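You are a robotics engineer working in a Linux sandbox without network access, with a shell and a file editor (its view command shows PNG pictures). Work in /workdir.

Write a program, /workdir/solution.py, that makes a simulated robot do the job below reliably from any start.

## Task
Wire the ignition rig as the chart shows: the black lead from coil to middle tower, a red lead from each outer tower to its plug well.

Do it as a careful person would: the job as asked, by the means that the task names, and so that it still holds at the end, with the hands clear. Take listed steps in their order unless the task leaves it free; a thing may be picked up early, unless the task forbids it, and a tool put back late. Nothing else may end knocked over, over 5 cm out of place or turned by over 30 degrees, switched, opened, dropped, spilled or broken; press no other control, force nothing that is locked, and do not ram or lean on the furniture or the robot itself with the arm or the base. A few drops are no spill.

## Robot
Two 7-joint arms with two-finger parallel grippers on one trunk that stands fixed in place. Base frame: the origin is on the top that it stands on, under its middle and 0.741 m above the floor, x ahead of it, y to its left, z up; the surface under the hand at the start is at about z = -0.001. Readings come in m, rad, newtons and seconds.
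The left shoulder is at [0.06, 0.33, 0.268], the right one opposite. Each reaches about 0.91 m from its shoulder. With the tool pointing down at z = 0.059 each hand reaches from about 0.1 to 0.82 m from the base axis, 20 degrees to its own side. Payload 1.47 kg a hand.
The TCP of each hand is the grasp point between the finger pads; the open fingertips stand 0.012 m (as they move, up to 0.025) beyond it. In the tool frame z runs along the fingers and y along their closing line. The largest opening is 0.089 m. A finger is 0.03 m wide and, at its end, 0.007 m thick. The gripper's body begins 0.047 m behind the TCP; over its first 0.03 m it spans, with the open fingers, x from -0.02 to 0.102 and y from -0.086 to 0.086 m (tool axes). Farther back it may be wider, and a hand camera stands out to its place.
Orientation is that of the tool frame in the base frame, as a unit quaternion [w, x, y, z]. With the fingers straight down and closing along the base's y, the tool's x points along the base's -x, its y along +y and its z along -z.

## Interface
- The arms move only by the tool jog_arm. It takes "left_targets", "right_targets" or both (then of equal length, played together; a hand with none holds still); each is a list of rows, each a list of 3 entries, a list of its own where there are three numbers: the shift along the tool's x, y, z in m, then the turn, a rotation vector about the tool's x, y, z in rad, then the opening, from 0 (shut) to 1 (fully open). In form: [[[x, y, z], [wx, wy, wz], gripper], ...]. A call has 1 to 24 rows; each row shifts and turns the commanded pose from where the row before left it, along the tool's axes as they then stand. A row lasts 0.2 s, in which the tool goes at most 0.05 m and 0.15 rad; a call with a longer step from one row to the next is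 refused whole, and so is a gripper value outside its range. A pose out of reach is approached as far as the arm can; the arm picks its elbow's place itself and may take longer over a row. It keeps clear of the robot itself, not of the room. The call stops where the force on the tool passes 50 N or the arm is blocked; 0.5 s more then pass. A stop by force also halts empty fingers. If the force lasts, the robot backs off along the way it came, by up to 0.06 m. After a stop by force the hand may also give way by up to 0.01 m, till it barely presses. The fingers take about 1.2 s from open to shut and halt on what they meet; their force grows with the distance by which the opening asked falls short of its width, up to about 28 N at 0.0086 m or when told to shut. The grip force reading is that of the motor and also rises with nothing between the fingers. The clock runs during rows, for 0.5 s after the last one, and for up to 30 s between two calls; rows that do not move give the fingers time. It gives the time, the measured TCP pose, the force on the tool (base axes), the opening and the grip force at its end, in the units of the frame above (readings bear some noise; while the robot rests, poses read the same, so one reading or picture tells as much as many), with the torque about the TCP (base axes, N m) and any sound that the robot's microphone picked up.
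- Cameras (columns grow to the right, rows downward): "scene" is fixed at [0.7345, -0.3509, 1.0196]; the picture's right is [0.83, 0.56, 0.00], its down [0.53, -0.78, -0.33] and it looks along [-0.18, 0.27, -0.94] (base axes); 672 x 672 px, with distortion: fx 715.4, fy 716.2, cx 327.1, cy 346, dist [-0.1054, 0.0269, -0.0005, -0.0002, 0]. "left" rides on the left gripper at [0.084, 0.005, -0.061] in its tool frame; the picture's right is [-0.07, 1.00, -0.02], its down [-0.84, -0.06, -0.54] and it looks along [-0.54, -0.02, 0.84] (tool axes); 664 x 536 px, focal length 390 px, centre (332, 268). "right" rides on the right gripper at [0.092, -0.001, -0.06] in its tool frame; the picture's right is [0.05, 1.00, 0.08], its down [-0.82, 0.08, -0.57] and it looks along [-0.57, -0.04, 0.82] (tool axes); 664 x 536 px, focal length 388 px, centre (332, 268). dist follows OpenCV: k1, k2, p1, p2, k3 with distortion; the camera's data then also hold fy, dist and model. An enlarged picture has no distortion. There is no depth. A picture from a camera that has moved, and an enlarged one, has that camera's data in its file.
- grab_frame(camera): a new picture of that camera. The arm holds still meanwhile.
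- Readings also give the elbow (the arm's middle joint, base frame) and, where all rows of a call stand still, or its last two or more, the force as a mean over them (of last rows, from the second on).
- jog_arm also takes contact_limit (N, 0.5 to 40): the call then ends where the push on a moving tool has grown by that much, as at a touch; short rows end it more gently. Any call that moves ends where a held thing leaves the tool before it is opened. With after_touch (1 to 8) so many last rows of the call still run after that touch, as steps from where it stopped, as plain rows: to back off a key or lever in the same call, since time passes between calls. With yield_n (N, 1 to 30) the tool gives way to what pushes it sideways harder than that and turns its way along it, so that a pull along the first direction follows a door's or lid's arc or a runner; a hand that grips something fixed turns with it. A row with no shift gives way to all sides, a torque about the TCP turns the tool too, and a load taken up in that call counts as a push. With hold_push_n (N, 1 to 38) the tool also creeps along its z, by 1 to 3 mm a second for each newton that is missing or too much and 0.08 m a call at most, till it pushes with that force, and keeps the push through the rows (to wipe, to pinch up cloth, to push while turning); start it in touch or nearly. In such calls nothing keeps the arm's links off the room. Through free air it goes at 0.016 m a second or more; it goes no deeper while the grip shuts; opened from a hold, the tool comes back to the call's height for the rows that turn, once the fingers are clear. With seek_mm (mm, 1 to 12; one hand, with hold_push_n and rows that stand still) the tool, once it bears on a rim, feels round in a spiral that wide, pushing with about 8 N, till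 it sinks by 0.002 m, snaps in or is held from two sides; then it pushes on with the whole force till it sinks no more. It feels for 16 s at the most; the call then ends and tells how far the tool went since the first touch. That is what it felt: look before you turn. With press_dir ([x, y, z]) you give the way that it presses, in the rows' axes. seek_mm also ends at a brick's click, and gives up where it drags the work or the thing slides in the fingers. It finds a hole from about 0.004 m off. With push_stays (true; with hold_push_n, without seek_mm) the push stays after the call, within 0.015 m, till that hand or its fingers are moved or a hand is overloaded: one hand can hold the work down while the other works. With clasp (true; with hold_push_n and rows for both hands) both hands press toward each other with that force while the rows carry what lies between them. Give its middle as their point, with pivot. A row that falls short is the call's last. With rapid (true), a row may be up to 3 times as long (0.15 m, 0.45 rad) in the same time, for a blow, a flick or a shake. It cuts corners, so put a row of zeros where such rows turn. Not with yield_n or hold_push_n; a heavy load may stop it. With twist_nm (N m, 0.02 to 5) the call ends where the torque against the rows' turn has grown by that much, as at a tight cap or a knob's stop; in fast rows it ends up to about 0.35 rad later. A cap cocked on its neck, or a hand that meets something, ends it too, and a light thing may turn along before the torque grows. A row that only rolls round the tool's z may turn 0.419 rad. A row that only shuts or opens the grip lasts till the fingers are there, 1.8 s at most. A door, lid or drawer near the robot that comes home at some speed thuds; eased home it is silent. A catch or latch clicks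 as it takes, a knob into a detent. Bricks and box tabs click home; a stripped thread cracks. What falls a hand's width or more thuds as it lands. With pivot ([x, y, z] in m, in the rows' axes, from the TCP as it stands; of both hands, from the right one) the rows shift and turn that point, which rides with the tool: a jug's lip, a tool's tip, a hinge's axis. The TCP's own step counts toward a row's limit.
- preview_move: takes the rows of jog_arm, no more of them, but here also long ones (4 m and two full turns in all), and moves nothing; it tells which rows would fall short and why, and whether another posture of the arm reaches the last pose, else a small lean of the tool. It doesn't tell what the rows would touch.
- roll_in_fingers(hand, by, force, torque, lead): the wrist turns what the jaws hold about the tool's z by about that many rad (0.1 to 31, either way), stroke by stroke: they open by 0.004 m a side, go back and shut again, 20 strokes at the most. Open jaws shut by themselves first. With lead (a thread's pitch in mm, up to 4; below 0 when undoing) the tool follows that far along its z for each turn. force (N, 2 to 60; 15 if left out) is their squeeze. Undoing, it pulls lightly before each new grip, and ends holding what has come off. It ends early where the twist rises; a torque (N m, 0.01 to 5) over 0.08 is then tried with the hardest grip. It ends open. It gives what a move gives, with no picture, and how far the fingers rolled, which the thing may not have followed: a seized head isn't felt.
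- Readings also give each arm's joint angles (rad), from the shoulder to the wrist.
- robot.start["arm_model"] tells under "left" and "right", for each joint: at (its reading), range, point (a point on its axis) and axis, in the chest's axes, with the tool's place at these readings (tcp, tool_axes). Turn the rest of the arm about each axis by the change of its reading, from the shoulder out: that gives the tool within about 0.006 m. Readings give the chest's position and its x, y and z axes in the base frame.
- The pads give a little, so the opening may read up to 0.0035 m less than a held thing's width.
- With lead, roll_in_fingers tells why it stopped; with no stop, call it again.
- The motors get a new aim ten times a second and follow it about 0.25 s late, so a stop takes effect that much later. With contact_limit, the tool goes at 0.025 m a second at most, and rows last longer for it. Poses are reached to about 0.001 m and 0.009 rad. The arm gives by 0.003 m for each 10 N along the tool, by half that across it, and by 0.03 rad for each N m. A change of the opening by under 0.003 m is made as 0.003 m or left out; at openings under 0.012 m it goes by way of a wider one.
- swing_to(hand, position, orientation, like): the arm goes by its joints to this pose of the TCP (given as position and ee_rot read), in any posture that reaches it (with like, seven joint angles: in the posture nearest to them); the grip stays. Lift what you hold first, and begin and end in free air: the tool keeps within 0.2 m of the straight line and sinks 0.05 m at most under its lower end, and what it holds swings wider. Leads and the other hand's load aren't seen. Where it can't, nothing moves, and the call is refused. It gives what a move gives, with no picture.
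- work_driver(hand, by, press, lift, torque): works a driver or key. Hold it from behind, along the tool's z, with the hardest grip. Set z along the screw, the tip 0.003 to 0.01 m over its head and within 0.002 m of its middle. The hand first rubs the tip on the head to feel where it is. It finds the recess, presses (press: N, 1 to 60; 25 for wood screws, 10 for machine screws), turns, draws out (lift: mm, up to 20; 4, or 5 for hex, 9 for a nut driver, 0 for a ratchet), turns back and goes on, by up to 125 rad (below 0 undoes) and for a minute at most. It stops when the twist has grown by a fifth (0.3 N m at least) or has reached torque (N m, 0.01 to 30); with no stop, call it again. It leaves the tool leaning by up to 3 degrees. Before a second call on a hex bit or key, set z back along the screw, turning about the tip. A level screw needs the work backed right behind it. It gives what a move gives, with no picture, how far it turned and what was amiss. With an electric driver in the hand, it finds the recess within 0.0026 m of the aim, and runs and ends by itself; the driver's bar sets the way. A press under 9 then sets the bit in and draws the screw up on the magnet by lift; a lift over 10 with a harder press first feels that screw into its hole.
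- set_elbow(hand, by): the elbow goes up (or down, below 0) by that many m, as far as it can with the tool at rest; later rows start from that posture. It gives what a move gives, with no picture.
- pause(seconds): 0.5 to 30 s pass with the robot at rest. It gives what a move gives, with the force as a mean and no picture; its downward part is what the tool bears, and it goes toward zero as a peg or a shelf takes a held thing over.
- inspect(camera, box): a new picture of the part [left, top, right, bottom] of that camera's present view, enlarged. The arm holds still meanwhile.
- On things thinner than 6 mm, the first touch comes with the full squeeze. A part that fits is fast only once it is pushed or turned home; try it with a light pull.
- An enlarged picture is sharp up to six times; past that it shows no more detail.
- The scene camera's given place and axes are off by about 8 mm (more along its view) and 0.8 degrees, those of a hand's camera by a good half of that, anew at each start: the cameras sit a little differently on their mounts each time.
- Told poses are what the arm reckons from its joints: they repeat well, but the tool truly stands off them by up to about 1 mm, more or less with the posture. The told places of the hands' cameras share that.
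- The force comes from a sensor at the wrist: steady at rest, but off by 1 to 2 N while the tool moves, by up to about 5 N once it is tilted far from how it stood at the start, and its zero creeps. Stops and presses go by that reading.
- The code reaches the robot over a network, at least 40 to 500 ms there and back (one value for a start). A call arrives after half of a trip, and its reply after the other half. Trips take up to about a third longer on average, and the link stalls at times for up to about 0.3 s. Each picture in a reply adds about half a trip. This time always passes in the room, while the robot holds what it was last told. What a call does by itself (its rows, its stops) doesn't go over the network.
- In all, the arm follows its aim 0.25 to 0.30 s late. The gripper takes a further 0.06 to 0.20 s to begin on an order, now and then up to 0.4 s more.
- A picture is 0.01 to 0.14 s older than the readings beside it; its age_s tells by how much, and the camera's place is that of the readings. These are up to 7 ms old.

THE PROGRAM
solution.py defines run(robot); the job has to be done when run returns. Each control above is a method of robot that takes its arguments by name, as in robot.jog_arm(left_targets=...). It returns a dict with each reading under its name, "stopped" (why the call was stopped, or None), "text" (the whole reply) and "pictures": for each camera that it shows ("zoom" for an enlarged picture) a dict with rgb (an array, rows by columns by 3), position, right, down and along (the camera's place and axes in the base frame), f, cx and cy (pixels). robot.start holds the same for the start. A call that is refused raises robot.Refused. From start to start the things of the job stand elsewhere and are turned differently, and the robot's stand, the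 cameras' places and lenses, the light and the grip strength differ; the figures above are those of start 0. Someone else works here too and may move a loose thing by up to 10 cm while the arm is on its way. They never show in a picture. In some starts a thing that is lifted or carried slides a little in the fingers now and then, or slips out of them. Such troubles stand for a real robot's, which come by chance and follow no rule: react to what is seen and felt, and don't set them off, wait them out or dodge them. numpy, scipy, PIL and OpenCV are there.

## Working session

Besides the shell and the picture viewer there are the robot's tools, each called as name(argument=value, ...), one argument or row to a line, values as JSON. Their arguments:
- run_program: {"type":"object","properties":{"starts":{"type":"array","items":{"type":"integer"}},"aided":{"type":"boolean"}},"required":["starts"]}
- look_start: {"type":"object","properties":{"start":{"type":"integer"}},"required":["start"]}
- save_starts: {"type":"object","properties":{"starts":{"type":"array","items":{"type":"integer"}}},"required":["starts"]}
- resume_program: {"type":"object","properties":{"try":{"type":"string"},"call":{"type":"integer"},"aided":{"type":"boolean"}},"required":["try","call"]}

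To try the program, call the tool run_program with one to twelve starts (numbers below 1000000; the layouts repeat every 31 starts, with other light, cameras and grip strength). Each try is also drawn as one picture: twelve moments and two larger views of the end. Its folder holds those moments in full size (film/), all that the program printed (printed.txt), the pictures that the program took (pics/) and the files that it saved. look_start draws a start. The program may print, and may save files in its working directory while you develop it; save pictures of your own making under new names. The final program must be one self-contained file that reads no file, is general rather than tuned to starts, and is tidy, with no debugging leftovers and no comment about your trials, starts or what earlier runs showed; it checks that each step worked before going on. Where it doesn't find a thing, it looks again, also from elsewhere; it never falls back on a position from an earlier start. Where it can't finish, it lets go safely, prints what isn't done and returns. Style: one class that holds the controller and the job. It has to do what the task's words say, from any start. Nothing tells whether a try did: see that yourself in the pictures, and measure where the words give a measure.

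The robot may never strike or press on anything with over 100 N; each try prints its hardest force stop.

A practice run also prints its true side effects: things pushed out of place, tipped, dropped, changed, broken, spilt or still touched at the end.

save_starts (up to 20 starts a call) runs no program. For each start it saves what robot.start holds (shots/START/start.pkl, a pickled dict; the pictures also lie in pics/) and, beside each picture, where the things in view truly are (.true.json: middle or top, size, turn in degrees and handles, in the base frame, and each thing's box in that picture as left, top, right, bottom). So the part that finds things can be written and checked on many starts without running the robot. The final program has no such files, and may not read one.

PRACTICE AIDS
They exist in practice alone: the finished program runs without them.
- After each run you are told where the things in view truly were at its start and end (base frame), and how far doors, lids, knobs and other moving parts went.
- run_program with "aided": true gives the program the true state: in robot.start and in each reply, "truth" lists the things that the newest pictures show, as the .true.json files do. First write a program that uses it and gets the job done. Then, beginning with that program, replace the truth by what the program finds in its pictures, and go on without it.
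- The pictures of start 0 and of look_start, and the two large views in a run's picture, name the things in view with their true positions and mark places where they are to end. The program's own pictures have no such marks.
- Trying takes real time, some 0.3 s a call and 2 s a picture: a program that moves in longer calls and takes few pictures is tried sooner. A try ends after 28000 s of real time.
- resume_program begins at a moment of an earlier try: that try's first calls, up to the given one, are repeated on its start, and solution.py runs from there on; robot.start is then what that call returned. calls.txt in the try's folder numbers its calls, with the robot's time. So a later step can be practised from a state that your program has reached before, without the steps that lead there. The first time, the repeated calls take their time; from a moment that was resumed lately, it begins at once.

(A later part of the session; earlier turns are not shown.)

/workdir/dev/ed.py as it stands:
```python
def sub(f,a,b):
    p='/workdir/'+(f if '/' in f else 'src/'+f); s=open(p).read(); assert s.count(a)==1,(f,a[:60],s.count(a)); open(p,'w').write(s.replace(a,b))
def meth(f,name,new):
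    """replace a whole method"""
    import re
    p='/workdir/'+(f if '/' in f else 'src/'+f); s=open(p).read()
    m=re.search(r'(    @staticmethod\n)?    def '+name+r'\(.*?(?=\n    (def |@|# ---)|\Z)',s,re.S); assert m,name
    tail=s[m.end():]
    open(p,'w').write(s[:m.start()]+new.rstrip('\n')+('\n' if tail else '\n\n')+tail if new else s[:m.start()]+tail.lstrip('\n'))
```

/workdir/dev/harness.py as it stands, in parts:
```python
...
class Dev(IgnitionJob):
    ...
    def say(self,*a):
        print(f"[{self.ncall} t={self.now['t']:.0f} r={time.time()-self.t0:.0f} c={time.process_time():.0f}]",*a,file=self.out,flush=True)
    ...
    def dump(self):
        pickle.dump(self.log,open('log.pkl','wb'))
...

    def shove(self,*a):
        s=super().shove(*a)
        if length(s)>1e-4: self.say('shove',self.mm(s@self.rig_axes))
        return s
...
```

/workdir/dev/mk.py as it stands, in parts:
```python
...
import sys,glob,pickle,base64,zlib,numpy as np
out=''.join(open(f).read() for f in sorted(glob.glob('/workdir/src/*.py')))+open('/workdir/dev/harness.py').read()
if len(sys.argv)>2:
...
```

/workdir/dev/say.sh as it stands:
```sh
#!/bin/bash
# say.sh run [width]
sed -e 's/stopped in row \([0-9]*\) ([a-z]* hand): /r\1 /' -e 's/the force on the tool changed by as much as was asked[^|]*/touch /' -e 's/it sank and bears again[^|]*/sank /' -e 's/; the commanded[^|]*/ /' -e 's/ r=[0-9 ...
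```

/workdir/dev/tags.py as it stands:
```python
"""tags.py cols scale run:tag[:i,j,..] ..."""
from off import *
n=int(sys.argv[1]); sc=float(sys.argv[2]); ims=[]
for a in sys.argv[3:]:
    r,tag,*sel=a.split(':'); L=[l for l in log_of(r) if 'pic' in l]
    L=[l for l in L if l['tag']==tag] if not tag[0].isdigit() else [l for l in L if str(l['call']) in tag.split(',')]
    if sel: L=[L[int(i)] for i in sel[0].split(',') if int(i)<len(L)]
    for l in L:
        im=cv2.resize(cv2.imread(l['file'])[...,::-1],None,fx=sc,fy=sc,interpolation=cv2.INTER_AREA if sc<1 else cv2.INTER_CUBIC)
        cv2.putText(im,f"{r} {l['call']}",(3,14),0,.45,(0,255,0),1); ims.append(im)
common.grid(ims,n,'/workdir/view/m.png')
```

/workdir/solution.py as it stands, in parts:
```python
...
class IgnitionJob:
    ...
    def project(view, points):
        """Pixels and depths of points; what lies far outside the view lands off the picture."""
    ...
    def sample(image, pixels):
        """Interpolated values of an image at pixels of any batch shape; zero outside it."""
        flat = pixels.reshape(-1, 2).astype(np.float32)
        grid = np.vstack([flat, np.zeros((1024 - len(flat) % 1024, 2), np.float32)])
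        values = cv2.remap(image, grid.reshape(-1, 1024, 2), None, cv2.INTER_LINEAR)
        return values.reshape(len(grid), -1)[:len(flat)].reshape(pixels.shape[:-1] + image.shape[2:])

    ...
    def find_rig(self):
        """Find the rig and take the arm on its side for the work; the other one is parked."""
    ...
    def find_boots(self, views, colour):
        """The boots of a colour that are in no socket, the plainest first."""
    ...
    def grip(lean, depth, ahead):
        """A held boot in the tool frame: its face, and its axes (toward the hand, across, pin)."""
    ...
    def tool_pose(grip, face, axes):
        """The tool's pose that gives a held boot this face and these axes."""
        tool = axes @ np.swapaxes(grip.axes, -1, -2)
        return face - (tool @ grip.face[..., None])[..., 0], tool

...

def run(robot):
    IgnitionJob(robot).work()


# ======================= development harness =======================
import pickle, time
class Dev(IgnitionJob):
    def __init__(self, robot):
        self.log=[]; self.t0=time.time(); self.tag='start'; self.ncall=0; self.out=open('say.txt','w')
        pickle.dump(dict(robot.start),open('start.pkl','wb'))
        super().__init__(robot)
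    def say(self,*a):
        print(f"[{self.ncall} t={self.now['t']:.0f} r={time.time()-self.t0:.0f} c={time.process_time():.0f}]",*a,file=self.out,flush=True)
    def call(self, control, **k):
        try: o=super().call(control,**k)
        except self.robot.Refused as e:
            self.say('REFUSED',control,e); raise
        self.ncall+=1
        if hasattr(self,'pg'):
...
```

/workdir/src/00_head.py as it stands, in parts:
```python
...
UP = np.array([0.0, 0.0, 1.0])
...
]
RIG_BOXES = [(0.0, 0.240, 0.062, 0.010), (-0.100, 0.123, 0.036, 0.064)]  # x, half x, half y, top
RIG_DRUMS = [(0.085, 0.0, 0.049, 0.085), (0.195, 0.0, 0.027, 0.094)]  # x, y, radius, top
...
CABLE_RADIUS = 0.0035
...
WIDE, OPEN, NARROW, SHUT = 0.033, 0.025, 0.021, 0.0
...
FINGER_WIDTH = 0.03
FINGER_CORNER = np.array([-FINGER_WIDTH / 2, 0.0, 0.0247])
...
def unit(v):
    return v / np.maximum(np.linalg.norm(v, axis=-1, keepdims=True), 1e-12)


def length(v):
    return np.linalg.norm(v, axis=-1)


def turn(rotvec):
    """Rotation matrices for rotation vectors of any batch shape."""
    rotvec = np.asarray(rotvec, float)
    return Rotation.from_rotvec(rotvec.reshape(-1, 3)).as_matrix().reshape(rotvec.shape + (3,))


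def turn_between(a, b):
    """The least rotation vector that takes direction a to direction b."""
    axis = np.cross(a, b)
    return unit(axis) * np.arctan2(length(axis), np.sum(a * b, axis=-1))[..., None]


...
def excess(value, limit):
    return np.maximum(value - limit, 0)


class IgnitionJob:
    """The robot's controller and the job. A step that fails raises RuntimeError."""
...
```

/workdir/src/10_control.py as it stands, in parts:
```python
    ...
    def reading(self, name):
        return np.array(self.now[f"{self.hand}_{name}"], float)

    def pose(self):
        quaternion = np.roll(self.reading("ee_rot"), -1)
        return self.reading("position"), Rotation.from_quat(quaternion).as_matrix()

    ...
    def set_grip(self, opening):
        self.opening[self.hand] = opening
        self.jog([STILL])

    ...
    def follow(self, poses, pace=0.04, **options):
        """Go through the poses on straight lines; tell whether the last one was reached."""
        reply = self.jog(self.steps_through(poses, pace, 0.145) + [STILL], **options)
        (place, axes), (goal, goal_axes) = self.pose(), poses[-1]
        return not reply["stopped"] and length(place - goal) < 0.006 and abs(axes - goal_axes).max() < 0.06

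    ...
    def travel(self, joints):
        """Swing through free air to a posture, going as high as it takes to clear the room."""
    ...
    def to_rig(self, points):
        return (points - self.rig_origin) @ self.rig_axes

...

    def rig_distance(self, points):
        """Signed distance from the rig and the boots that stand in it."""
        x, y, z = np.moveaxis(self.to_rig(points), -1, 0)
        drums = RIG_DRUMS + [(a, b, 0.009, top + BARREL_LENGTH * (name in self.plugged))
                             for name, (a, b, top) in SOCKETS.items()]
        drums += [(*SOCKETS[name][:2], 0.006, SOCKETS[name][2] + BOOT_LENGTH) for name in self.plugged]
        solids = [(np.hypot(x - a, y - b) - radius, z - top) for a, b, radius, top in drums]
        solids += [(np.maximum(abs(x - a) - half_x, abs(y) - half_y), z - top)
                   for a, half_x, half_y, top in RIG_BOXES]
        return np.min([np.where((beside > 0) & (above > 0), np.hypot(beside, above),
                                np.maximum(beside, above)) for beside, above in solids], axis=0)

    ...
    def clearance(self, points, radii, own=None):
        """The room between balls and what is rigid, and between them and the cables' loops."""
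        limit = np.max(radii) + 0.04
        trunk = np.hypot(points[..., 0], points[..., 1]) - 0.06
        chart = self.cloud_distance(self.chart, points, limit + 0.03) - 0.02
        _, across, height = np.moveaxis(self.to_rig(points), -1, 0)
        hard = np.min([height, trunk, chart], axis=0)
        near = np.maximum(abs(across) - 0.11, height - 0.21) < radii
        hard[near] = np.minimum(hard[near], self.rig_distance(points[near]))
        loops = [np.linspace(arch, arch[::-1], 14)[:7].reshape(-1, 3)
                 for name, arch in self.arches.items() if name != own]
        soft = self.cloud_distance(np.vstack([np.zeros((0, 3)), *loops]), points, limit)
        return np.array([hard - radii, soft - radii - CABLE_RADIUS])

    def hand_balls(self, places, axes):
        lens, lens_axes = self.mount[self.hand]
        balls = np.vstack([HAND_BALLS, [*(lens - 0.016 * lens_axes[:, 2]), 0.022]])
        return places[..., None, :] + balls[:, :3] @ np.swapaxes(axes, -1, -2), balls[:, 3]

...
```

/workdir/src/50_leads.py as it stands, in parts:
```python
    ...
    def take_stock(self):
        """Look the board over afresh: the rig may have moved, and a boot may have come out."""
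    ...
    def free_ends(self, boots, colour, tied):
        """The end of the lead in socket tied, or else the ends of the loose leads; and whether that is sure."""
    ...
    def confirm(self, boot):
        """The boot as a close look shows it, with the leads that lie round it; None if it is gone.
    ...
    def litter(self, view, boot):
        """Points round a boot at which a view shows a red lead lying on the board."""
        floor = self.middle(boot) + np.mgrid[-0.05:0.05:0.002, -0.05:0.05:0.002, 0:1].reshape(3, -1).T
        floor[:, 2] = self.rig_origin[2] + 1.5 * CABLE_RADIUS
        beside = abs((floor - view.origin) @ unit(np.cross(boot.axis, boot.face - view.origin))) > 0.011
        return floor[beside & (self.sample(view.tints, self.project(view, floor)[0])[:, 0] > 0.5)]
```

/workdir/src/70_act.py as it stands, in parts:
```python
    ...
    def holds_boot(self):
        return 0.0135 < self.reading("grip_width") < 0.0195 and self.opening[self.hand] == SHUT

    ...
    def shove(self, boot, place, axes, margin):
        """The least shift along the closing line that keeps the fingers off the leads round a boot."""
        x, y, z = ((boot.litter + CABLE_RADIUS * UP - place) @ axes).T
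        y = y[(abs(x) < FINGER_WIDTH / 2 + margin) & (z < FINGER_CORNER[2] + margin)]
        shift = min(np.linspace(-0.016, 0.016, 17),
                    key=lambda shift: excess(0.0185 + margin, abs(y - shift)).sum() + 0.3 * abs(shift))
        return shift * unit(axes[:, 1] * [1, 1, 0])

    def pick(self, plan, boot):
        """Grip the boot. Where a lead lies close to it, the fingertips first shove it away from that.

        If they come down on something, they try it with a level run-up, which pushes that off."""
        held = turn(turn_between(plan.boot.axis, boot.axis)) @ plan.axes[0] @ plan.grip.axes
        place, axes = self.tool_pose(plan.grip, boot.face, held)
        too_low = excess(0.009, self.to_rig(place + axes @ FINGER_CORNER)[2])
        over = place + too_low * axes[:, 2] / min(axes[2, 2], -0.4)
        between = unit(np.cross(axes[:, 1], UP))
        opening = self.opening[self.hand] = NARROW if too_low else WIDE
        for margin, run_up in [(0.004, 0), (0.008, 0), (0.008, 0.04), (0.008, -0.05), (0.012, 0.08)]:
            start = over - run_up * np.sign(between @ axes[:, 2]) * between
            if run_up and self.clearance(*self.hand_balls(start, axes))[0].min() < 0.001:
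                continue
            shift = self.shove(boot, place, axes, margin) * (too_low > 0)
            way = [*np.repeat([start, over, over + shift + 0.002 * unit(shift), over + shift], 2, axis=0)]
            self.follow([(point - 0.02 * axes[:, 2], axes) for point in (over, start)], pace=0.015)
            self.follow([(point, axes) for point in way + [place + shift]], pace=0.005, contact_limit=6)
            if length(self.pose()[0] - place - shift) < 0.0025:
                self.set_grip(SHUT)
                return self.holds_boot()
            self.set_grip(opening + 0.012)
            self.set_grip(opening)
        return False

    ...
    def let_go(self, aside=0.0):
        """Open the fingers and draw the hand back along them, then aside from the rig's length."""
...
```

run_program(
  starts=[15,23,25,27,29,30],
  aided=true,
)

```text
start 15: the program ran to its end; ended at 812 s after 414 calls; force stops 0; side effects: none; picture: runs/019_start15/film.png
truly, at the start (base frame, m): coil lead middle [0.563, -0.13, 0.01]; black lead boot middle [0.404, -0.148, 0.014], turned 99.0 degrees; black lead boot middle [0.722, -0.111, 0.014], turned -87.0 degrees; red plug lead middle [0.475, -0.113, 0.01]; red lead boot middle [0.237, -0.14, 0.014], turned -89.0 degrees; red lead boot middle [0.714, -0.084, 0.014], turned -92.0 degrees; red plug lead middle [0.641, -0.066, 0.01]; red lead boot middle [0.403, -0.094, 0.014], turned -107.0 degrees; red lead boot middle [0.879, -0.038, 0.014], turned 113.0 degrees; red plug lead middle [0.469, -0.059, 0.01]; red lead boot middle [0.231, -0.087, 0.014], turned -89.0 degrees; red lead boot middle [0.707, -0.031, 0.014], turned -92.0 degrees; red plug lead middle [0.635, -0.012, 0.01];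 red lead boot middle [0.396, -0.04, 0.014], turned -107.0 degrees; red lead boot middle [0.873, 0.016, 0.014], turned 113.0 degrees; ignition rig middle [0.574, -0.225, 0.062], turned 7.0 degrees
truly, at the end (base frame, m): coil lead middle [0.71, -0.206, 0.216]; black lead boot middle [0.768, -0.201, 0.124], turned -158.0 degrees; black lead boot middle [0.659, -0.215, 0.13], turned -86.0 degrees; red plug lead middle [0.627, -0.206, 0.162]; red lead boot middle [0.632, -0.194, 0.12], turned -28.0 degrees; red lead boot middle [0.506, -0.233, 0.082], turned 34.0 degrees; red plug lead middle [0.509, -0.243, 0.216]; red lead boot middle [0.386, -0.247, 0.082], turned -53.0 degrees; red lead boot middle [0.638, -0.241, 0.12], turned 102.0 degrees; red plug lead middle [0.564, -0.241, 0.218]; red lead boot middle [0.685, -0.236, 0.12], turned 69.0 degrees; red lead boot middle [0.445, -0.24, 0.082], turned -137.0 degrees; red plug lead middle [0.633, -0.162, 0.203]; red lead boot middle [0.68, -0.188, 0.12], turned -55.0 degrees; red lead boot middle [0.565, -0.226, 0.082], turned 70.0 degrees; ignition chart middle [0.509, 0.329, 0.13], turned 6.0 degrees
Wired: coil to middle, D to 2, 1 to A, B to 3, C to 4

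start 23: the program ran to its end; ended at 869 s after 481 calls; force stops 0; side effects: none; picture: runs/019_start23/film.png
truly, at the start (base frame, m): coil lead middle [0.551, 0.127, 0.012]; black lead boot middle [0.709, 0.107, 0.016], turned -94.0 degrees; black lead boot middle [0.392, 0.145, 0.016], turned 80.0 degrees; red plug lead middle [0.632, 0.089, 0.011]; red lead boot middle [0.87, 0.061, 0.016], turned 77.0 degrees; red lead boot middle [0.393, 0.118, 0.016], turned 72.0 degrees; red plug lead middle [0.46, 0.083, 0.011]; red lead boot middle [0.698, 0.054, 0.016], turned 64.0 degrees; red lead boot middle [0.221, 0.111, 0.016], turned -80.0 degrees; red plug lead middle [0.625, 0.036, 0.011]; red lead boot middle [0.864, 0.007, 0.016], turned 77.0 degrees; red lead boot middle [0.387, 0.064, 0.016], turned 72.0 degrees; red plug lead middle [0.453, 0.029, 0.011]; red lead boot middle [0.692, 0.001, 0.016], turned 64.0 degrees; red lead boot middle [0.215, 0.057, 0.016], turned -80.0 degrees; ignition chart middle [0.518, -0.333, 0.131], turned 173.0 degrees
truly, at the end (base frame, m): coil lead middle [0.424, 0.235, 0.217]; black lead boot middle [0.368, 0.245, 0.125], turned -75.0 degrees; black lead boot middle [0.478, 0.231, 0.132], turned -10.0 degrees; red plug lead middle [0.529, 0.211, 0.229]; red lead boot middle [0.572, 0.22, 0.083], turned 136.0 degrees; red lead boot middle [0.451, 0.211, 0.121], turned -132.0 degrees; red plug lead middle [0.631, 0.227, 0.217]; red lead boot middle [0.751, 0.199, 0.083], turned 69.0 degrees; red lead boot middle [0.505, 0.252, 0.121], turned 6.0 degrees; red plug lead middle [0.59, 0.214, 0.225]; red lead boot middle [0.632, 0.213, 0.083], turned 115.0 degrees; red lead boot middle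 [0.499, 0.205, 0.121], turned -120.0 degrees; red plug lead middle [0.583, 0.238, 0.219]; red lead boot middle [0.457, 0.259, 0.121], turned -111.0 degrees; red lead boot middle [0.691, 0.206, 0.083], turned -99.0 degrees; ignition chart middle [0.518, -0.333, 0.131], turned 173.0 degrees
Wired: coil to middle, D to 2, 1 to A, B to 3, C to 4

start 25: the program ran to its end; ended at 727 s after 437 calls; force stops 0; side effects: none; picture: runs/019_start25/film.png
truly, at the start (base frame, m): coil lead middle [0.566, 0.187, 0.012]; black lead boot middle [0.726, 0.178, 0.016], turned -91.0 degrees; black lead boot middle [0.406, 0.194, 0.016], turned 84.0 degrees; red plug lead middle [0.65, 0.155, 0.012]; red lead boot middle [0.89, 0.143, 0.016], turned 81.0 degrees; red lead boot middle [0.41, 0.167, 0.016], turned 76.0 degrees; red plug lead middle [0.479, 0.137, 0.012]; red lead boot middle [0.718, 0.125, 0.016], turned 68.0 degrees; red lead boot middle [0.239, 0.148, 0.016], turned -76.0 degrees; red plug lead middle [0.647, 0.101, 0.012]; red lead boot middle [0.887, 0.089, 0.016], turned 81.0 degrees; red lead boot middle [0.407, 0.113, 0.016], turned 76.0 degrees; red plug lead middle [0.476, 0.083, 0.012]; red lead boot middle [0.716, 0.071, 0.016], turned 68.0 degrees; red lead boot middle [0.236, 0.094, 0.016], turned -76.0 degrees; ignition rig middle [0.571, 0.282, 0.063], turned 177.0 degrees
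truly, at the end (base frame, m): coil lead middle [0.435, 0.288, 0.217]; black lead boot middle [0.487, 0.287, 0.131], turned -94.0 degrees; black lead boot middle [0.376, 0.291, 0.125], turned -174.0 degrees; red plug lead middle [0.539, 0.267, 0.229]; red lead boot middle [0.581, 0.282, 0.083], turned 125.0 degrees; red lead boot middle [0.461, 0.264, 0.121], turned -118.0 degrees; red plug lead middle [0.641, 0.293, 0.217]; red lead boot middle [0.761, 0.273, 0.083], turned 70.0 degrees; red lead boot middle [0.512, 0.309, 0.122], turned 31.0 degrees; red plug lead middle [0.592, 0.273, 0.229]; red lead boot middle [0.641, 0.279, 0.083], turned 131.0 degrees; red lead boot middle [0.509, 0.261, 0.121], turned -129.0 degrees; red plug lead middle [0.591, 0.3, 0.219]; red lead boot middle [0.464, 0.312, 0.121], turned -121.0 degrees; red lead boot middle [0.701, 0.276, 0.083], turned -120.0 degrees
Wired: coil to middle, D to 2, 1 to A, B to 3, C to 4

start 27: the program ran to its end; ended at 301 s after 125 calls; force stops 0; side effects: none; picture: runs/019_start27/film.png
truly, at the start (base frame, m): coil lead middle [0.533, -0.159, 0.006]; black lead boot middle [0.374, -0.175, 0.009], turned 98.0 degrees; black lead boot middle [0.692, -0.141, 0.009], turned -87.0 degrees; red plug lead middle [0.446, -0.14, 0.005]; red lead boot middle [0.207, -0.166, 0.009], turned -90.0 degrees; red lead boot middle [0.684, -0.115, 0.009], turned -95.0 degrees; red plug lead middle [0.612, -0.095, 0.005]; red lead boot middle [0.373, -0.121, 0.009], turned -103.0 degrees; red lead boot middle [0.851, -0.069, 0.009], turned 113.0 degrees; red plug lead middle [0.44, -0.087, 0.005]; red lead boot middle [0.201, -0.112, 0.009], turned -90.0 degrees; red lead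 boot middle [0.679, -0.061, 0.009], turned -95.0 degrees; red plug lead middle [0.606, -0.042, 0.005]; red lead boot middle [0.367, -0.067, 0.009], turned -103.0 degrees; red lead boot middle [0.845, -0.016, 0.009], turned 113.0 degrees; ignition rig middle [0.543, -0.253, 0.057], turned 6.0 degrees
truly, at the end (base frame, m): coil lead middle [0.677, -0.096, 0.019]; black lead boot middle [0.652, 0.061, 0.003], turned -20.0 degrees; black lead boot middle [0.703, -0.254, 0.022], turned -154.0 degrees; red plug lead middle [0.446, -0.14, 0.005]; red lead boot middle [0.207, -0.166, 0.009], turned 99.0 degrees; red lead boot middle [0.685, -0.115, 0.009], turned -84.0 degrees; red plug lead middle [0.612, -0.095, 0.005]; red lead boot middle [0.373, -0.12, 0.009], turned -91.0 degrees; red lead boot middle [0.851, -0.069, 0.009], turned 137.0 degrees; red plug lead middle [0.44, -0.084, 0.006]; red lead boot middle [0.202, -0.115, 0.009], turned 96.0 degrees; red lead boot middle [0.679, -0.064, 0.009], turned -86.0 degrees; red plug lead middle [0.606, -0.041, 0.005]; red lead boot middle [0.368, -0.067, 0.009], turned -87.0 degrees; red lead boot middle [0.845, -0.016, 0.009], turned 126.0 degrees; ignition chart middle [0.447, 0.307, 0.125], turned 1.0 degrees
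Not done: the black lead from coil to middle, the red lead from D to 2, the red lead from 1 to A, the red lead from B to 3, the red lead from C to 4 (too many attempts failed).

start 29: the program ran to its end; ended at 768 s after 437 calls; force stops 0; side effects: none; picture: runs/019_start29/film.png
truly, at the start (base frame, m): coil lead middle [0.52, 0.158, 0.01]; black lead boot middle [0.68, 0.152, 0.014], turned -90.0 degrees; black lead boot middle [0.36, 0.162, 0.014], turned 85.0 degrees; red plug lead middle [0.604, 0.127, 0.01]; red lead boot middle [0.844, 0.12, 0.014], turned 82.0 degrees; red lead boot middle [0.364, 0.135, 0.014], turned 77.0 degrees; red plug lead middle [0.433, 0.106, 0.01]; red lead boot middle [0.673, 0.098, 0.014], turned 69.0 degrees; red lead boot middle [0.193, 0.114, 0.014], turned -75.0 degrees; red plug lead middle [0.602, 0.074, 0.01]; red lead boot middle [0.842, 0.066, 0.014], turned 82.0 degrees; red lead boot middle [0.362, 0.081, 0.014], turned 77.0 degrees; red plug lead middle [0.431, 0.052, 0.01]; red lead boot middle [0.671, 0.044, 0.014], turned 69.0 degrees; red lead boot middle [0.191, 0.06, 0.014], turned -75.0 degrees; ignition chart middle [0.488, -0.311, 0.13], turned 178.0 degrees
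truly, at the end (base frame, m): coil lead middle [0.385, 0.259, 0.215]; black lead boot middle [0.438, 0.256, 0.129], turned -84.0 degrees; black lead boot middle [0.328, 0.259, 0.124], turned 134.0 degrees; red plug lead middle [0.463, 0.245, 0.17]; red lead boot middle [0.533, 0.253, 0.081], turned -159.0 degrees; red lead boot middle [0.413, 0.232, 0.119], turned -107.0 degrees; red plug lead middle [0.536, 0.245, 0.229]; red lead boot middle [0.594, 0.251, 0.081], turned 101.0 degrees; red lead boot middle [0.461, 0.231, 0.12], turned -127.0 degrees; red plug lead middle [0.541, 0.269, 0.218]; red lead boot middle [0.415, 0.281, 0.119], turned -108.0 degrees; red lead boot middle [0.653, 0.249, 0.081], turned -78.0 degrees; red plug lead middle [0.591, 0.262, 0.215]; red lead boot middle [0.713, 0.247, 0.081], turned 79.0 degrees; red lead boot middle [0.463, 0.279, 0.119], turned 5.0 degrees; ignition chart middle [0.488, -0.311, 0.13], turned 178.0 degrees
Wired: coil to middle, D to 2, 1 to A, B to 3, C to 4

start 30: the program ran to its end; ended at 763 s after 419 calls; force stops 0; side effects: none; picture: runs/019_start30/film.png
truly, at the start (base frame, m): coil lead middle [0.549, -0.172, 0.005]; black lead boot middle [0.389, -0.172, 0.009], turned 93.0 degrees; black lead boot middle [0.709, -0.17, 0.009], turned -93.0 degrees; red plug lead middle [0.464, -0.145, 0.005]; red lead boot middle [0.223, -0.146, 0.009], turned -96.0 degrees; red lead boot middle [0.704, -0.143, 0.009], turned -101.0 degrees; red plug lead middle [0.633, -0.117, 0.005]; red lead boot middle [0.393, -0.118, 0.009], turned -109.0 degrees; red lead boot middle [0.873, -0.115, 0.009], turned 107.0 degrees; red plug lead middle [0.463, -0.091, 0.005]; red lead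 boot middle [0.223, -0.092, 0.009], turned -96.0 degrees; red lead boot middle [0.703, -0.089, 0.009], turned -101.0 degrees; red plug lead middle [0.633, -0.063, 0.005]; red lead boot middle [0.393, -0.064, 0.009], turned -109.0 degrees; red lead boot middle [0.873, -0.061, 0.009], turned 107.0 degrees; ignition rig middle [0.549, -0.267, 0.057], turned 0.0 degrees
truly, at the end (base frame, m): coil lead middle [0.689, -0.265, 0.211]; black lead boot middle [0.745, -0.266, 0.119], turned -138.0 degrees; black lead boot middle [0.634, -0.267, 0.125], turned -113.0 degrees; red plug lead middle [0.568, -0.286, 0.205]; red lead boot middle [0.658, -0.242, 0.115], turned -73.0 degrees; red lead boot middle [0.539, -0.267, 0.077], turned -133.0 degrees; red plug lead middle [0.529, -0.285, 0.213]; red lead boot middle [0.658, -0.291, 0.116], turned 65.0 degrees; red lead boot middle [0.42, -0.268, 0.077], turned 83.0 degrees; red plug lead middle [0.58, -0.233, 0.195]; red lead boot middle [0.611, -0.243, 0.115], turned -29.0 degrees; red lead boot middle [0.48, -0.267, 0.078], turned 99.0 degrees; red plug lead middle [0.488, -0.28, 0.211]; red lead boot middle [0.36, -0.268, 0.077], turned -67.0 degrees; red lead boot middle [0.61, -0.291, 0.115], turned 97.0 degrees; ignition chart middle [0.542, 0.294, 0.125], turned 1.0 degrees
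Wired: coil to middle, D to 2, 1 to A, B to 3, C to 4
```

```bash
cd /workdir; dev/say.sh 019_start27 200 | head -50; for r in 15 23 25 29 30; do echo "== $r"; dev/say.sh 019_start$r 150 | grep -E "touch|FAILED|odd|left the tool|REFUSED|MOVED|CAME|UNSURE|DIFFERS|blocked|force|LOOK|PLAN [1A]|free red 1|False"; done
```

```text
[7 t=11] chart ([47,553,142],0.02)
[10 t=16] chart ([46,552,141],0.02)
[10 t=16] [1 3 4 2] [0.86 0.92 0.9  0.91]
[25 t=37] calib True right [543.5,-253.5,1.2] 6.1 [0.6,2.9,-2.8,-1.9,-2.3,2.1]
[25 t=37]   rig err [0.5,-0.5,0.2]
[37 t=51] free black None 2  TRUE []
[37 t=51] PLAN middle [172,96,8] c2.9 g8/5.8/3 r0 side-104 [-22,132]
[40 t=65] preview True every row is in reach
[41 t=65] confirm (moved,[-0.2,0.4,0.4],0.84/0.84,t90) (err,[0.2,0.4,0.7],90)
[41 t=65] shove [0.0,-4.0,0.0]
[47 t=80] r17 the held thing left the tool | heard thud F [1.4 0.4 0.9] at [100,-29,186]
[47 t=80] CARRY FAILED 0.0 dq 0.13
[62 t=99] free black None 1  ([142,301,-1],t83,0.76/0.73) TRUE [(b,[141,301,2],81),(b,[159,-17,21],86)]
[62 t=99] PLAN middle [141,313,-2] c92.4 g34/4.0/6 r0 side172 [142,160]
[62 t=99] PLAN middle [141,313,-2] c89.1 g34/4.0/6 r0 side-138 [208,118]
[62 t=99] PLAN middle [141,313,-2] c93.6 g28/4.0/6 r0 side154 [149,157]
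[62 t=99] PLAN middle [141,313,-2] c88.5 g31/4.0/6 r0 side-146 [165,150]
[62 t=99] PLAN middle [141,313,-2] c92.0 g34/4.0/6 r0 side172 [153,156]
[74 t=136] free black None 1  ([159,-18,20],t86,0.59/0.46) TRUE [(b,[141,301,2],81),(b,[159,-17,21],86)]
[74 t=136] PLAN middle [160,-30,19] c181.5 g60/7.3/-6 r-5 side-105 [134,163]
[74 t=136] PLAN middle [160,-30,19] c183.0 g60/7.1/-6 r-5 side-97 [153,156]
[74 t=136] PLAN middle [160,-30,19] c181.6 g60/6.8/-6 r-5 side-71 [161,152]
[74 t=136] PLAN middle [160,-30,19] c183.1 g60/7.4/-4 r-5 side-76 [144,159]
[74 t=136] PLAN middle [160,-30,19] c181.7 g60/7.0/-5 r-5 side-108 [153,156]
[86 t=174] free black None 1  ([142,301,1],t81,0.66/0.81) TRUE [(b,[141,301,2],81),(b,[159,-17,21],86)]
[86 t=174] PLAN middle [142,313,0] c31.8 g25/4.0/6 r0 side-137 [165,150]
[86 t=174] PLAN middle [142,313,0] c31.1 g20/4.0/6 r-0 side-129 [182,140]
[86 t=174] PLAN middle [142,313,0] c38.6 g22/4.0/6 r0 side144 [172,146]
[86 t=174] PLAN middle [142,313,0] c40.3 g32/4.0/6 r0 side-141 [175,-146]
[86 t=174] PLAN middle [142,313,0] c37.8 g21/4.0/6 r0 side144 [169,149]
[98 t=208] free black None 1  ([142,301,1],t80,0.65/0.80) TRUE [(b,[141,301,2],81),(b,[159,-17,21],86)]
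[98 t=208] PLAN middle [142,313,-1] c36.6 g22/4.0/6 r0 side149 [157,154]
[98 t=208] PLAN middle [142,313,-1] c37.2 g21/4.0/6 r0 side142 [183,139]
[98 t=208] PLAN middle [142,313,-1] c36.2 g24/4.0/6 r0 side147 [156,154]
[98 t=208] PLAN middle [142,313,-1] c30.2 g24/4.0/6 r0 side-135 [200,126]
[98 t=208] PLAN middle [142,313,-1] c36.8 g22/4.0/6 r0 side143 [170,147]
[110 t=240] free black None 2  ([142,301,1],t81,0.60/0.68) ([159,-18,20],t86,0.60/0.49) TRUE [(b,[141,301,2],81),(b,[159,-17,21],86)]
[110 t=240] PLAN middle [142,313,-1] c64.1 g28/4.0/6 r0 side152 [151,157]
[110 t=240] PLAN middle [142,313,-1] c62.9 g28/4.0/6 r0 side150 [164,151]
[110 t=240] PLAN middle [142,313,-1] c63.9 g25/4.0/6 r0 side135 [180,145]
[110 t=240] PLAN middle [142,313,-1] c64.1 g25/4.0/6 r0 side149 [169,148]
[110 t=240] PLAN middle [142,313,-1] c62.9 g27/4.0/6 r0 side151 [156,155]
[122 t=275] free black None 2  ([142,301,1],t81,0.58/0.76) ([159,-18,20],t86,0.60/0.46) TRUE [(b,[141,301,2],81),(b,[159,-17,21],86)]
[122 t=275] PLAN middle [142,313,-1] c59.5 g26/4.0/6 r0 side151 [143,171]
[122 t=275] PLAN middle [142,313,-1] c61.1 g31/4.0/6 r0 side171 [162,152]
[122 t=275] PLAN middle [142,313,-1] c59.6 g26/4.0/6 r0 side137 [179,145]
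[122 t=275] PLAN middle [142,313,-1] c52.0 g20/4.0/6 r0 side-124 [198,127]
[122 t=275] PLAN middle [142,313,-1] c60.4 g20/4.0/6 r0 side144 [167,149]
== 15
[43 t=86] r16 touch  F [-0.2  0.2 -0.1] at [151,93,33]
[152 t=292] free red D 1 UNSURE ([91,186,27],t23,0.66/0.00) TRUE [(r,[91,186,27],23)]
[152 t=292] LOOK ROUND red [96,187,16]
[201 t=395] PLAN 1 [-166,152,8] c6.3 g58/6.2/4 r-0 side118 [86,148]
[236 t=461] free red 1 1  ([67,86,26],t20,0.79/0.49) TRUE [(r,[66,86,27],22)]
[236 t=461] PLAN A [69,90,15] c8.7 g39/6.1/-5 r55 side135 
== 23
[73 t=124] free black coil 0 UNSURE TRUE [(b,[356,151,125],46)]
[85 t=146] free black coil 1 UNSURE ([353,150,125],t48,0.52/0.00) TRUE [(b,[356,151,125],46)]
[85 t=146] LOOK ROUND black [360,156,117]
[111 t=214] press False [0.1,0.0,-19.4] 14.0 -0.3,-0.4,14.1:-0,-2,6 -0.5,-0.7,13.8:-0,-1,0
[116 t=221] press False [1.3,0.2,-19.0] 15.1 1.1,0.5,15.1:-1,-1,8 1.1,0.7,15.1:-0,-0,1
[211 t=388] LOOK ROUND red [109,-24,102]
[224 t=411] PLAN 1 [-167,150,8] c10.0 g58/7.0/4 r0 side74 [171,127]
[232 t=442] odd width 0.0175
[266 t=490] free red 1 1  ([153,70,16],t54,0.75/0.53) TRUE [(r,[155,68,18],56)]
[266 t=490] PLAN A [163,72,9] c9.3 g38/6.3/-5 r50 side135 
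[352 t=653] press False [-0.2,0.3,-19.1] 14.0 -0.7,0.2,14.4:0,2,5 -0.5,0.8,14.1:1,3,7 -0.4,1.1,13.5:-0,-0,0
[357 t=659] press False [1.3,-0.1,-19.3] 15.2 0.8,0.3,15.3:-1,4,7 0.5,0.3,15.0:-2,2,2
[362 t=666] press False [-2.1,-0.5,-19.1] 16.0 -2.4,-1.0,16.0:0,3,9 -2.4,-1.0,16.1:-1,0,2
[367 t=672] press False [1.3,-1.8,-19.6] 16.1 1.0,-2.2,16.1:0,3,8 1.0,-2.4,16.2:-1,-0,2
[393 t=709] LOOK ROUND red [109,-24,102]
== 25
[43 t=71] r17 touch  F [-0.4  0.   0.1] at [-148,91,36]
[47 t=79] r17 touch  F [-0.1  0.2  0.1] at [-148,87,36]
[51 t=87] r14 touch  F [0. 0. 1.] at [-136,98,38]
[55 t=94] r12 touch  F [-0.5  0.1  0.5] at [-179,98,36]
[61 t=109] PICK FAILED 0.0
[216 t=357] PLAN 1 [-166,150,8] c10.3 g58/6.1/4 r0 side75 [170,131]
[216 t=357] PLAN 1 [337,151,8] c10.7 g59/6.9/4 r0 side64 [-301,149]
[254 t=425] free red 1 1  ([154,81,17],t57,0.80/0.43) TRUE [(r,[154,81,16],58)]
[254 t=425] PLAN A [164,84,11] c9.4 g36/6.4/-6 r33 side135 
== 29
[43 t=76] r15 touch  F [0.4 0.2 0.3] at [-150,95,34]
[184 t=313] PLAN 1 [-167,204,7] c9.1 g60/5.2/4 r-1 side83 [160,155]
[221 t=382] free red 1 1  ([124,148,20],t51,0.71/0.66) TRUE [(r,[124,148,21],53)]
[221 t=382] PLAN A [133,152,12] c8.5 g18/7.0/-2 r55 side132 
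[364 t=640] r13 touch  F [-0.3 -0.2  0.3] at [-92,80,35]
[368 t=648] r13 touch  F [-1.1  0.3  0.8] at [-93,79,35]
[372 t=657] r21 touch  F [-0.8  0.3  0.6] at [-92,80,35]
[381 t=680] r5 touch  F [-1.   0.2  0.8] at [-92,79,35]
[383 t=682] PICK FAILED 0.0211
== 30
[43 t=76] r16 touch  F [-0.2 -0.2  0.1] at [150,92,31]
[115 t=212] r16 touch  F [-0.4 -0.4  0.3] at [-144,150,33]
[182 t=328] PLAN 1 [-167,208,8] c5.6 g60/6.9/4 r0 side112 [42,153]
[216 t=394] free red 1 1  ([27,124,31],t20,0.69/0.66) TRUE [(r,[26,123,32],21)]
[216 t=394] PLAN A [26,128,20] c8.7 g36/6.4/-6 r49 side135 
[330 t=604] r7 the held thing left the tool  F [-0.9 -0.4  0.1] at [-257,132,92]
[330 t=604] CARRY FAILED 0.0 dq 1.56
```

```bash
cd /workdir && dev/say.sh 019_start25 200 | sed -n 6,26p; dev/say.sh 019_start29 200 | sed -n '/PLUGGED C/,$p'; dev/say.sh 019_start30 200 | sed -n '/PLUGGED coil/,/PLUGGED D/p'; cd dev; python tags.py 3 0.75 019_start25:41,62,65 019_start29:362,384 019_start27:scene:0
```

```text
[37 t=50] free black None 2  TRUE []
[37 t=50] PLAN middle [-171,96,8] c5.3 g13/5.5/2 r-4 side-97 [150,157]
[40 t=65] preview True every row is in reach
[41 t=65] confirm (moved,[1.3,0.4,0.4],0.88/0.84,t90) (err,[0.2,0.4,0.1],90)
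[41 t=65] shove [0.0,-8.0,0.0]
[43 t=71] r17 touch  F [-0.4  0.   0.1] at [-148,91,36]
[45 t=74] shove [0.0,-12.0,0.0]
[47 t=79] r17 touch  F [-0.1  0.2  0.1] at [-148,87,36]
[49 t=82] shove [0.0,-12.0,0.0]
[51 t=87] r14 touch  F [0. 0. 1.] at [-136,98,38]
[53 t=89] shove [0.0,-12.0,0.0]
[55 t=94] r12 touch  F [-0.5  0.1  0.5] at [-179,98,36]
[57 t=97] shove [0.0,-16.0,0.0]
[61 t=109] PICK FAILED 0.0
[77 t=128] free black None 2  TRUE []
[77 t=128] PLAN middle [-57,91,8] c3.5 g9/4.8/-2 r-6 side-89 [151,157]
[81 t=144] confirm (moved,[1.2,0.3,0.1],0.89/0.84,t90) (err,[0.5,0.3,0.1],90)
[88 t=159] gauge ([0.0,-0.4,-0.3],1deg 0.80/0.83) (err,[-0.2,0.0,-0.1],tilt,1)
[96 t=170] press True [-0.6,-0.1,-18.6] -1.2 7 -0.1,-0.0,11.9:-0,-1,2 -0.1,0.2,3.4:3,-3,20
[96 t=170] PLUGGED middle
[111 t=188] free black middle 1  ([110,224,132],t44,0.72/0.83) TRUE [(b,[110,224,131],46)]
[343 t=596] PLUGGED C
[358 t=614] free red C 1  ([-104,74,11],t71,0.79/0.53) TRUE [(r,[-104,74,11],74)]
[358 t=614] PLAN 4 [-115,74,7] c3.2 g28/10.6/4 r-17 side116 
[362 t=634] confirm (moved,[0.1,0.3,-0.6],0.91/0.84,t73) (err,[-0.3,0.8,-0.0],74)
[364 t=640] r13 touch  F [-0.3 -0.2  0.3] at [-92,80,35]
[368 t=648] r13 touch  F [-1.1  0.3  0.8] at [-93,79,35]
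[372 t=657] r21 touch  F [-0.8  0.3  0.6] at [-92,80,35]
[381 t=680] r5 touch  F [-1.   0.2  0.8] at [-92,79,35]
[383 t=682] PICK FAILED 0.0211
[399 t=701] free red C 1  ([-104,74,10],t73,0.78/0.56) TRUE [(r,[-104,74,11],75)]
[399 t=701] PLAN 4 [-115,74,7] c3.9 g28/8.6/4 r-18 side114 
[403 t=720] confirm (moved,[0.2,0.4,-0.1],0.91/0.84,t74) (err,[-0.6,1.0,-0.8],75)
[410 t=734] gauge ([-0.8,-0.6,-0.1],1deg 0.87/0.83) (err,[0.3,-0.6,0.5],tilt,0)
[419 t=746] press True [0.2,-0.7,-18.5] -0.6 8 0.8,-0.7,12.6:0,0,1 1.0,-0.9,3.9:-0,3,25
[419 t=746] PLUGGED 4
[94 t=166] PLUGGED coil
[109 t=186] free red None 8  TRUE []
[109 t=186] PLAN D [-167,154,8] c5.1 g8/4.9/1 r-1 side-135 [180,156]
[113 t=205] confirm (moved,[-0.2,-0.6,0.6],0.88/0.83,t90) (err,[0.2,-0.2,0.5],90)
[113 t=205] shove [-0.1,-6.0,0.0]
[115 t=212] r16 touch  F [-0.4 -0.4  0.3] at [-144,150,33]
[117 t=214] shove [-0.1,-6.0,0.0]
[125 t=233] gauge ([-0.3,-0.4,0.2],0deg 0.81/0.81) (err,[0.7,-0.5,0.9],tilt,1)
[133 t=244] press True [0.1,0.2,-19.2] 0.0 7 0.2,0.1,13.6:2,1,4 1.1,-0.2,4.4:2,0,10
[133 t=244] PLUGGED D
```

View /workdir/view/m.png

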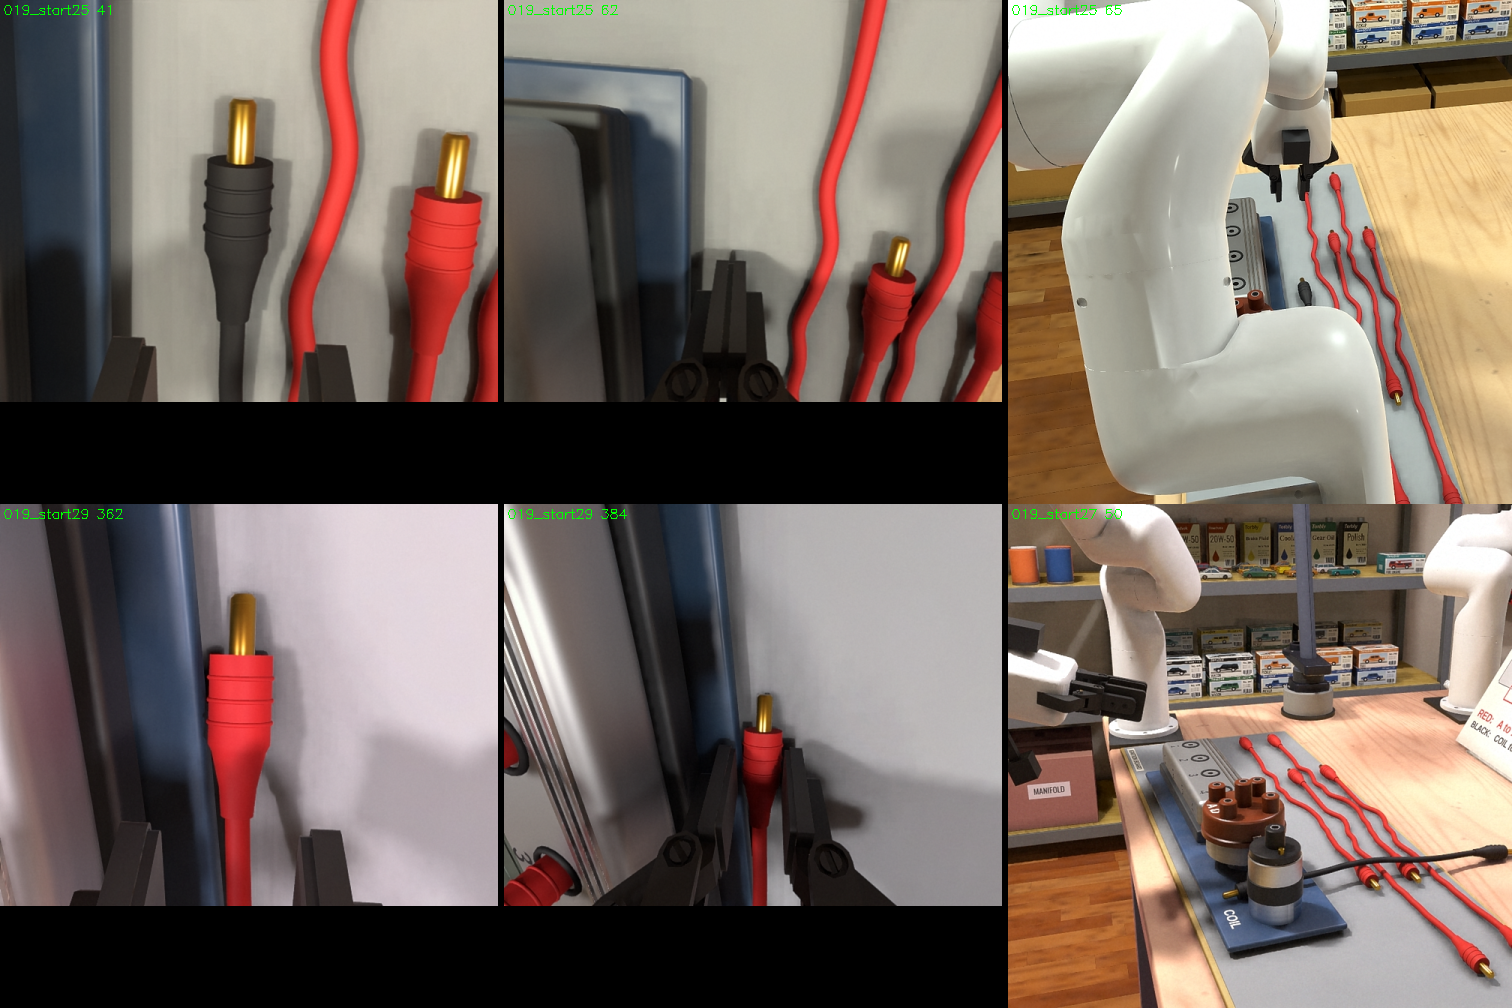

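```bash
cd /workdir/dev; python - <<'E'
from ed import *
meth('70_act.py','shove','''    def way_clear(self, boot, place, axes, margin):
        """The least shift along the closing line that keeps the fingers off what lies round a boot."""
        x, y, z = ((boot.litter + CABLE_RADIUS * UP - place) @ axes).T
        y = y[(abs(x) < FINGER_WIDTH / 2 + margin) & (z < FINGER_CORNER[2] + margin)]
        shift = min(np.linspace(-0.016, 0.016, 17),
                    key=lambda shift: excess(0.0185 + margin, abs(y - shift)).sum() + 0.3 * abs(shift))
        return shift * unit(axes[:, 1] * [1, 1, 0])

    def feel_along(self, points, axes):
        """Go slowly through the points, stopping at a touch; tell whether the last one was reached."""
        self.follow([(point, axes) for point in np.repeat(points, 2, axis=0)], pace=0.005, contact_limit=6)
        return length(self.pose()[0] - points[-1]) < 0.0025

    def straddle(self, place, axes):
        """Bring the open fingers to a pose. If they land on something, a level run-up pushes it off."""
        between = unit(np.cross(axes[:, 1], UP))
        for run_up in (0, 0.04, -0.05, 0.08):
            start = place - run_up * np.sign(between @ axes[:, 2]) * between
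            if not run_up or self.clearance(*self.hand_balls(start, axes))[0].min() > 0.001:
                self.follow([(point - 0.02 * axes[:, 2], axes) for point in (place, start)], pace=0.015)
                if self.feel_along([start, place], axes):
                    return True
                self.opening[self.hand] = OPEN
        return False
''')
meth('70_act.py','pick','''    def pick(self, plan, boot):
        """Grip the boot. One that lies too close to something is first pinched and drawn clear."""
        held = turn(turn_between(plan.boot.axis, boot.axis)) @ plan.axes[0] @ plan.grip.axes
        place, axes = self.tool_pose(plan.grip, boot.face, held)
        too_low = excess(0.009, self.height(place + axes @ FINGER_CORNER))
        over = place + too_low * axes[:, 2] / min(axes[2, 2], -0.4)
        self.opening[self.hand] = NARROW if too_low else WIDE
        if not self.straddle(over, axes):
            return False
        for margin in (0.004, 0.008, 0.012):
            shift = self.way_clear(boot, place, axes, margin)
            if too_low and length(shift) > 0.001:
                self.set_grip(SHUT)
                self.feel_along([over + 1.4 * shift + 0.002 * UP, over + shift], axes)
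                self.set_grip(NARROW)
            if not too_low or self.feel_along([place + shift], axes):
                self.set_grip(SHUT)
                return self.holds_boot()
            self.set_grip(WIDE)
            self.set_grip(OPEN)
        return False
''')
sub('10_control.py','''    def rig_distance(self''','''    def height(self, points):
        """Over the board, or beside that over the table."""
        local = self.to_rig(points)
        beside = np.maximum(BOARD[0] - local[..., :2], local[..., :2] - BOARD[1]).max(-1)
        return local[..., 2] + np.clip(beside - 0.004, 0, BOARD_THICKNESS)

    def rig_distance(self''')
sub('10_control.py','''        _, across, height = np.moveaxis(self.to_rig(points), -1, 0)
        hard = np.min([height, trunk, chart], axis=0)
''','''        hard = np.min([self.height(points), trunk, chart], axis=0)
        _, across, height = np.moveaxis(self.to_rig(points), -1, 0)
''')
sub('00_head.py','RIG_BOXES =','BOARD, BOARD_THICKNESS = np.array([(-0.400, -0.080), (0.400, 0.224)]), 0.008  # two opposite corners\nRIG_BOXES =')
sub('50_leads.py','''        """Points round a boot at which a view shows a red lead lying on the board."""''','''        """Points round a boot where the rig stands, or a view shows a red lead lying on the board."""''')
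sub('50_leads.py','''        return floor[beside & (self.sample(view.tints, self.project(view, floor)[0])[:, 0] > 0.5)]''','''        red = self.sample(view.tints, self.project(view, floor)[0])[:, 0] > 0.5
        return floor[beside & red | (self.rig_distance(floor) < 0)]''')
sub('dev/harness.py','''    def shove(self,*a):
        s=super().shove(*a)''','''    def way_clear(self,*a):
        s=super().way_clear(*a)''')
open('run_picks.py','w').write('''
def run(robot):
    j=Dev(robot)
    try:
        j.wiring=[("black","coil","middle")]
        j.find_rig(); j.take_stock()
        B=[]
        for c in ('black','red'): B+=j.free_ends(j.find_boots(j.views,c),c,None)[0]
        B=[b for b in B if abs(j.to_rig(b.face)[0])<.2 and j.to_rig(b.face)[1]<.19]
        for b in B:
            plan=j.plan([(b,'middle' if b.colour=='black' else 'B')])
            if plan.cost>25 or not j.travel(plan.ready): continue
            boot=j.confirm(b)
            if boot:
                ok=j.pick(plan,boot); j.say('PICKED',ok,j.reading('grip_width'))
            IgnitionJob.let_go(j)
    finally: j.dump()
''')
E
python mk.py run_picks.py; cd ..; python -m pyflakes solution.py 2>/dev/null | head
```

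```text
(no output)
```

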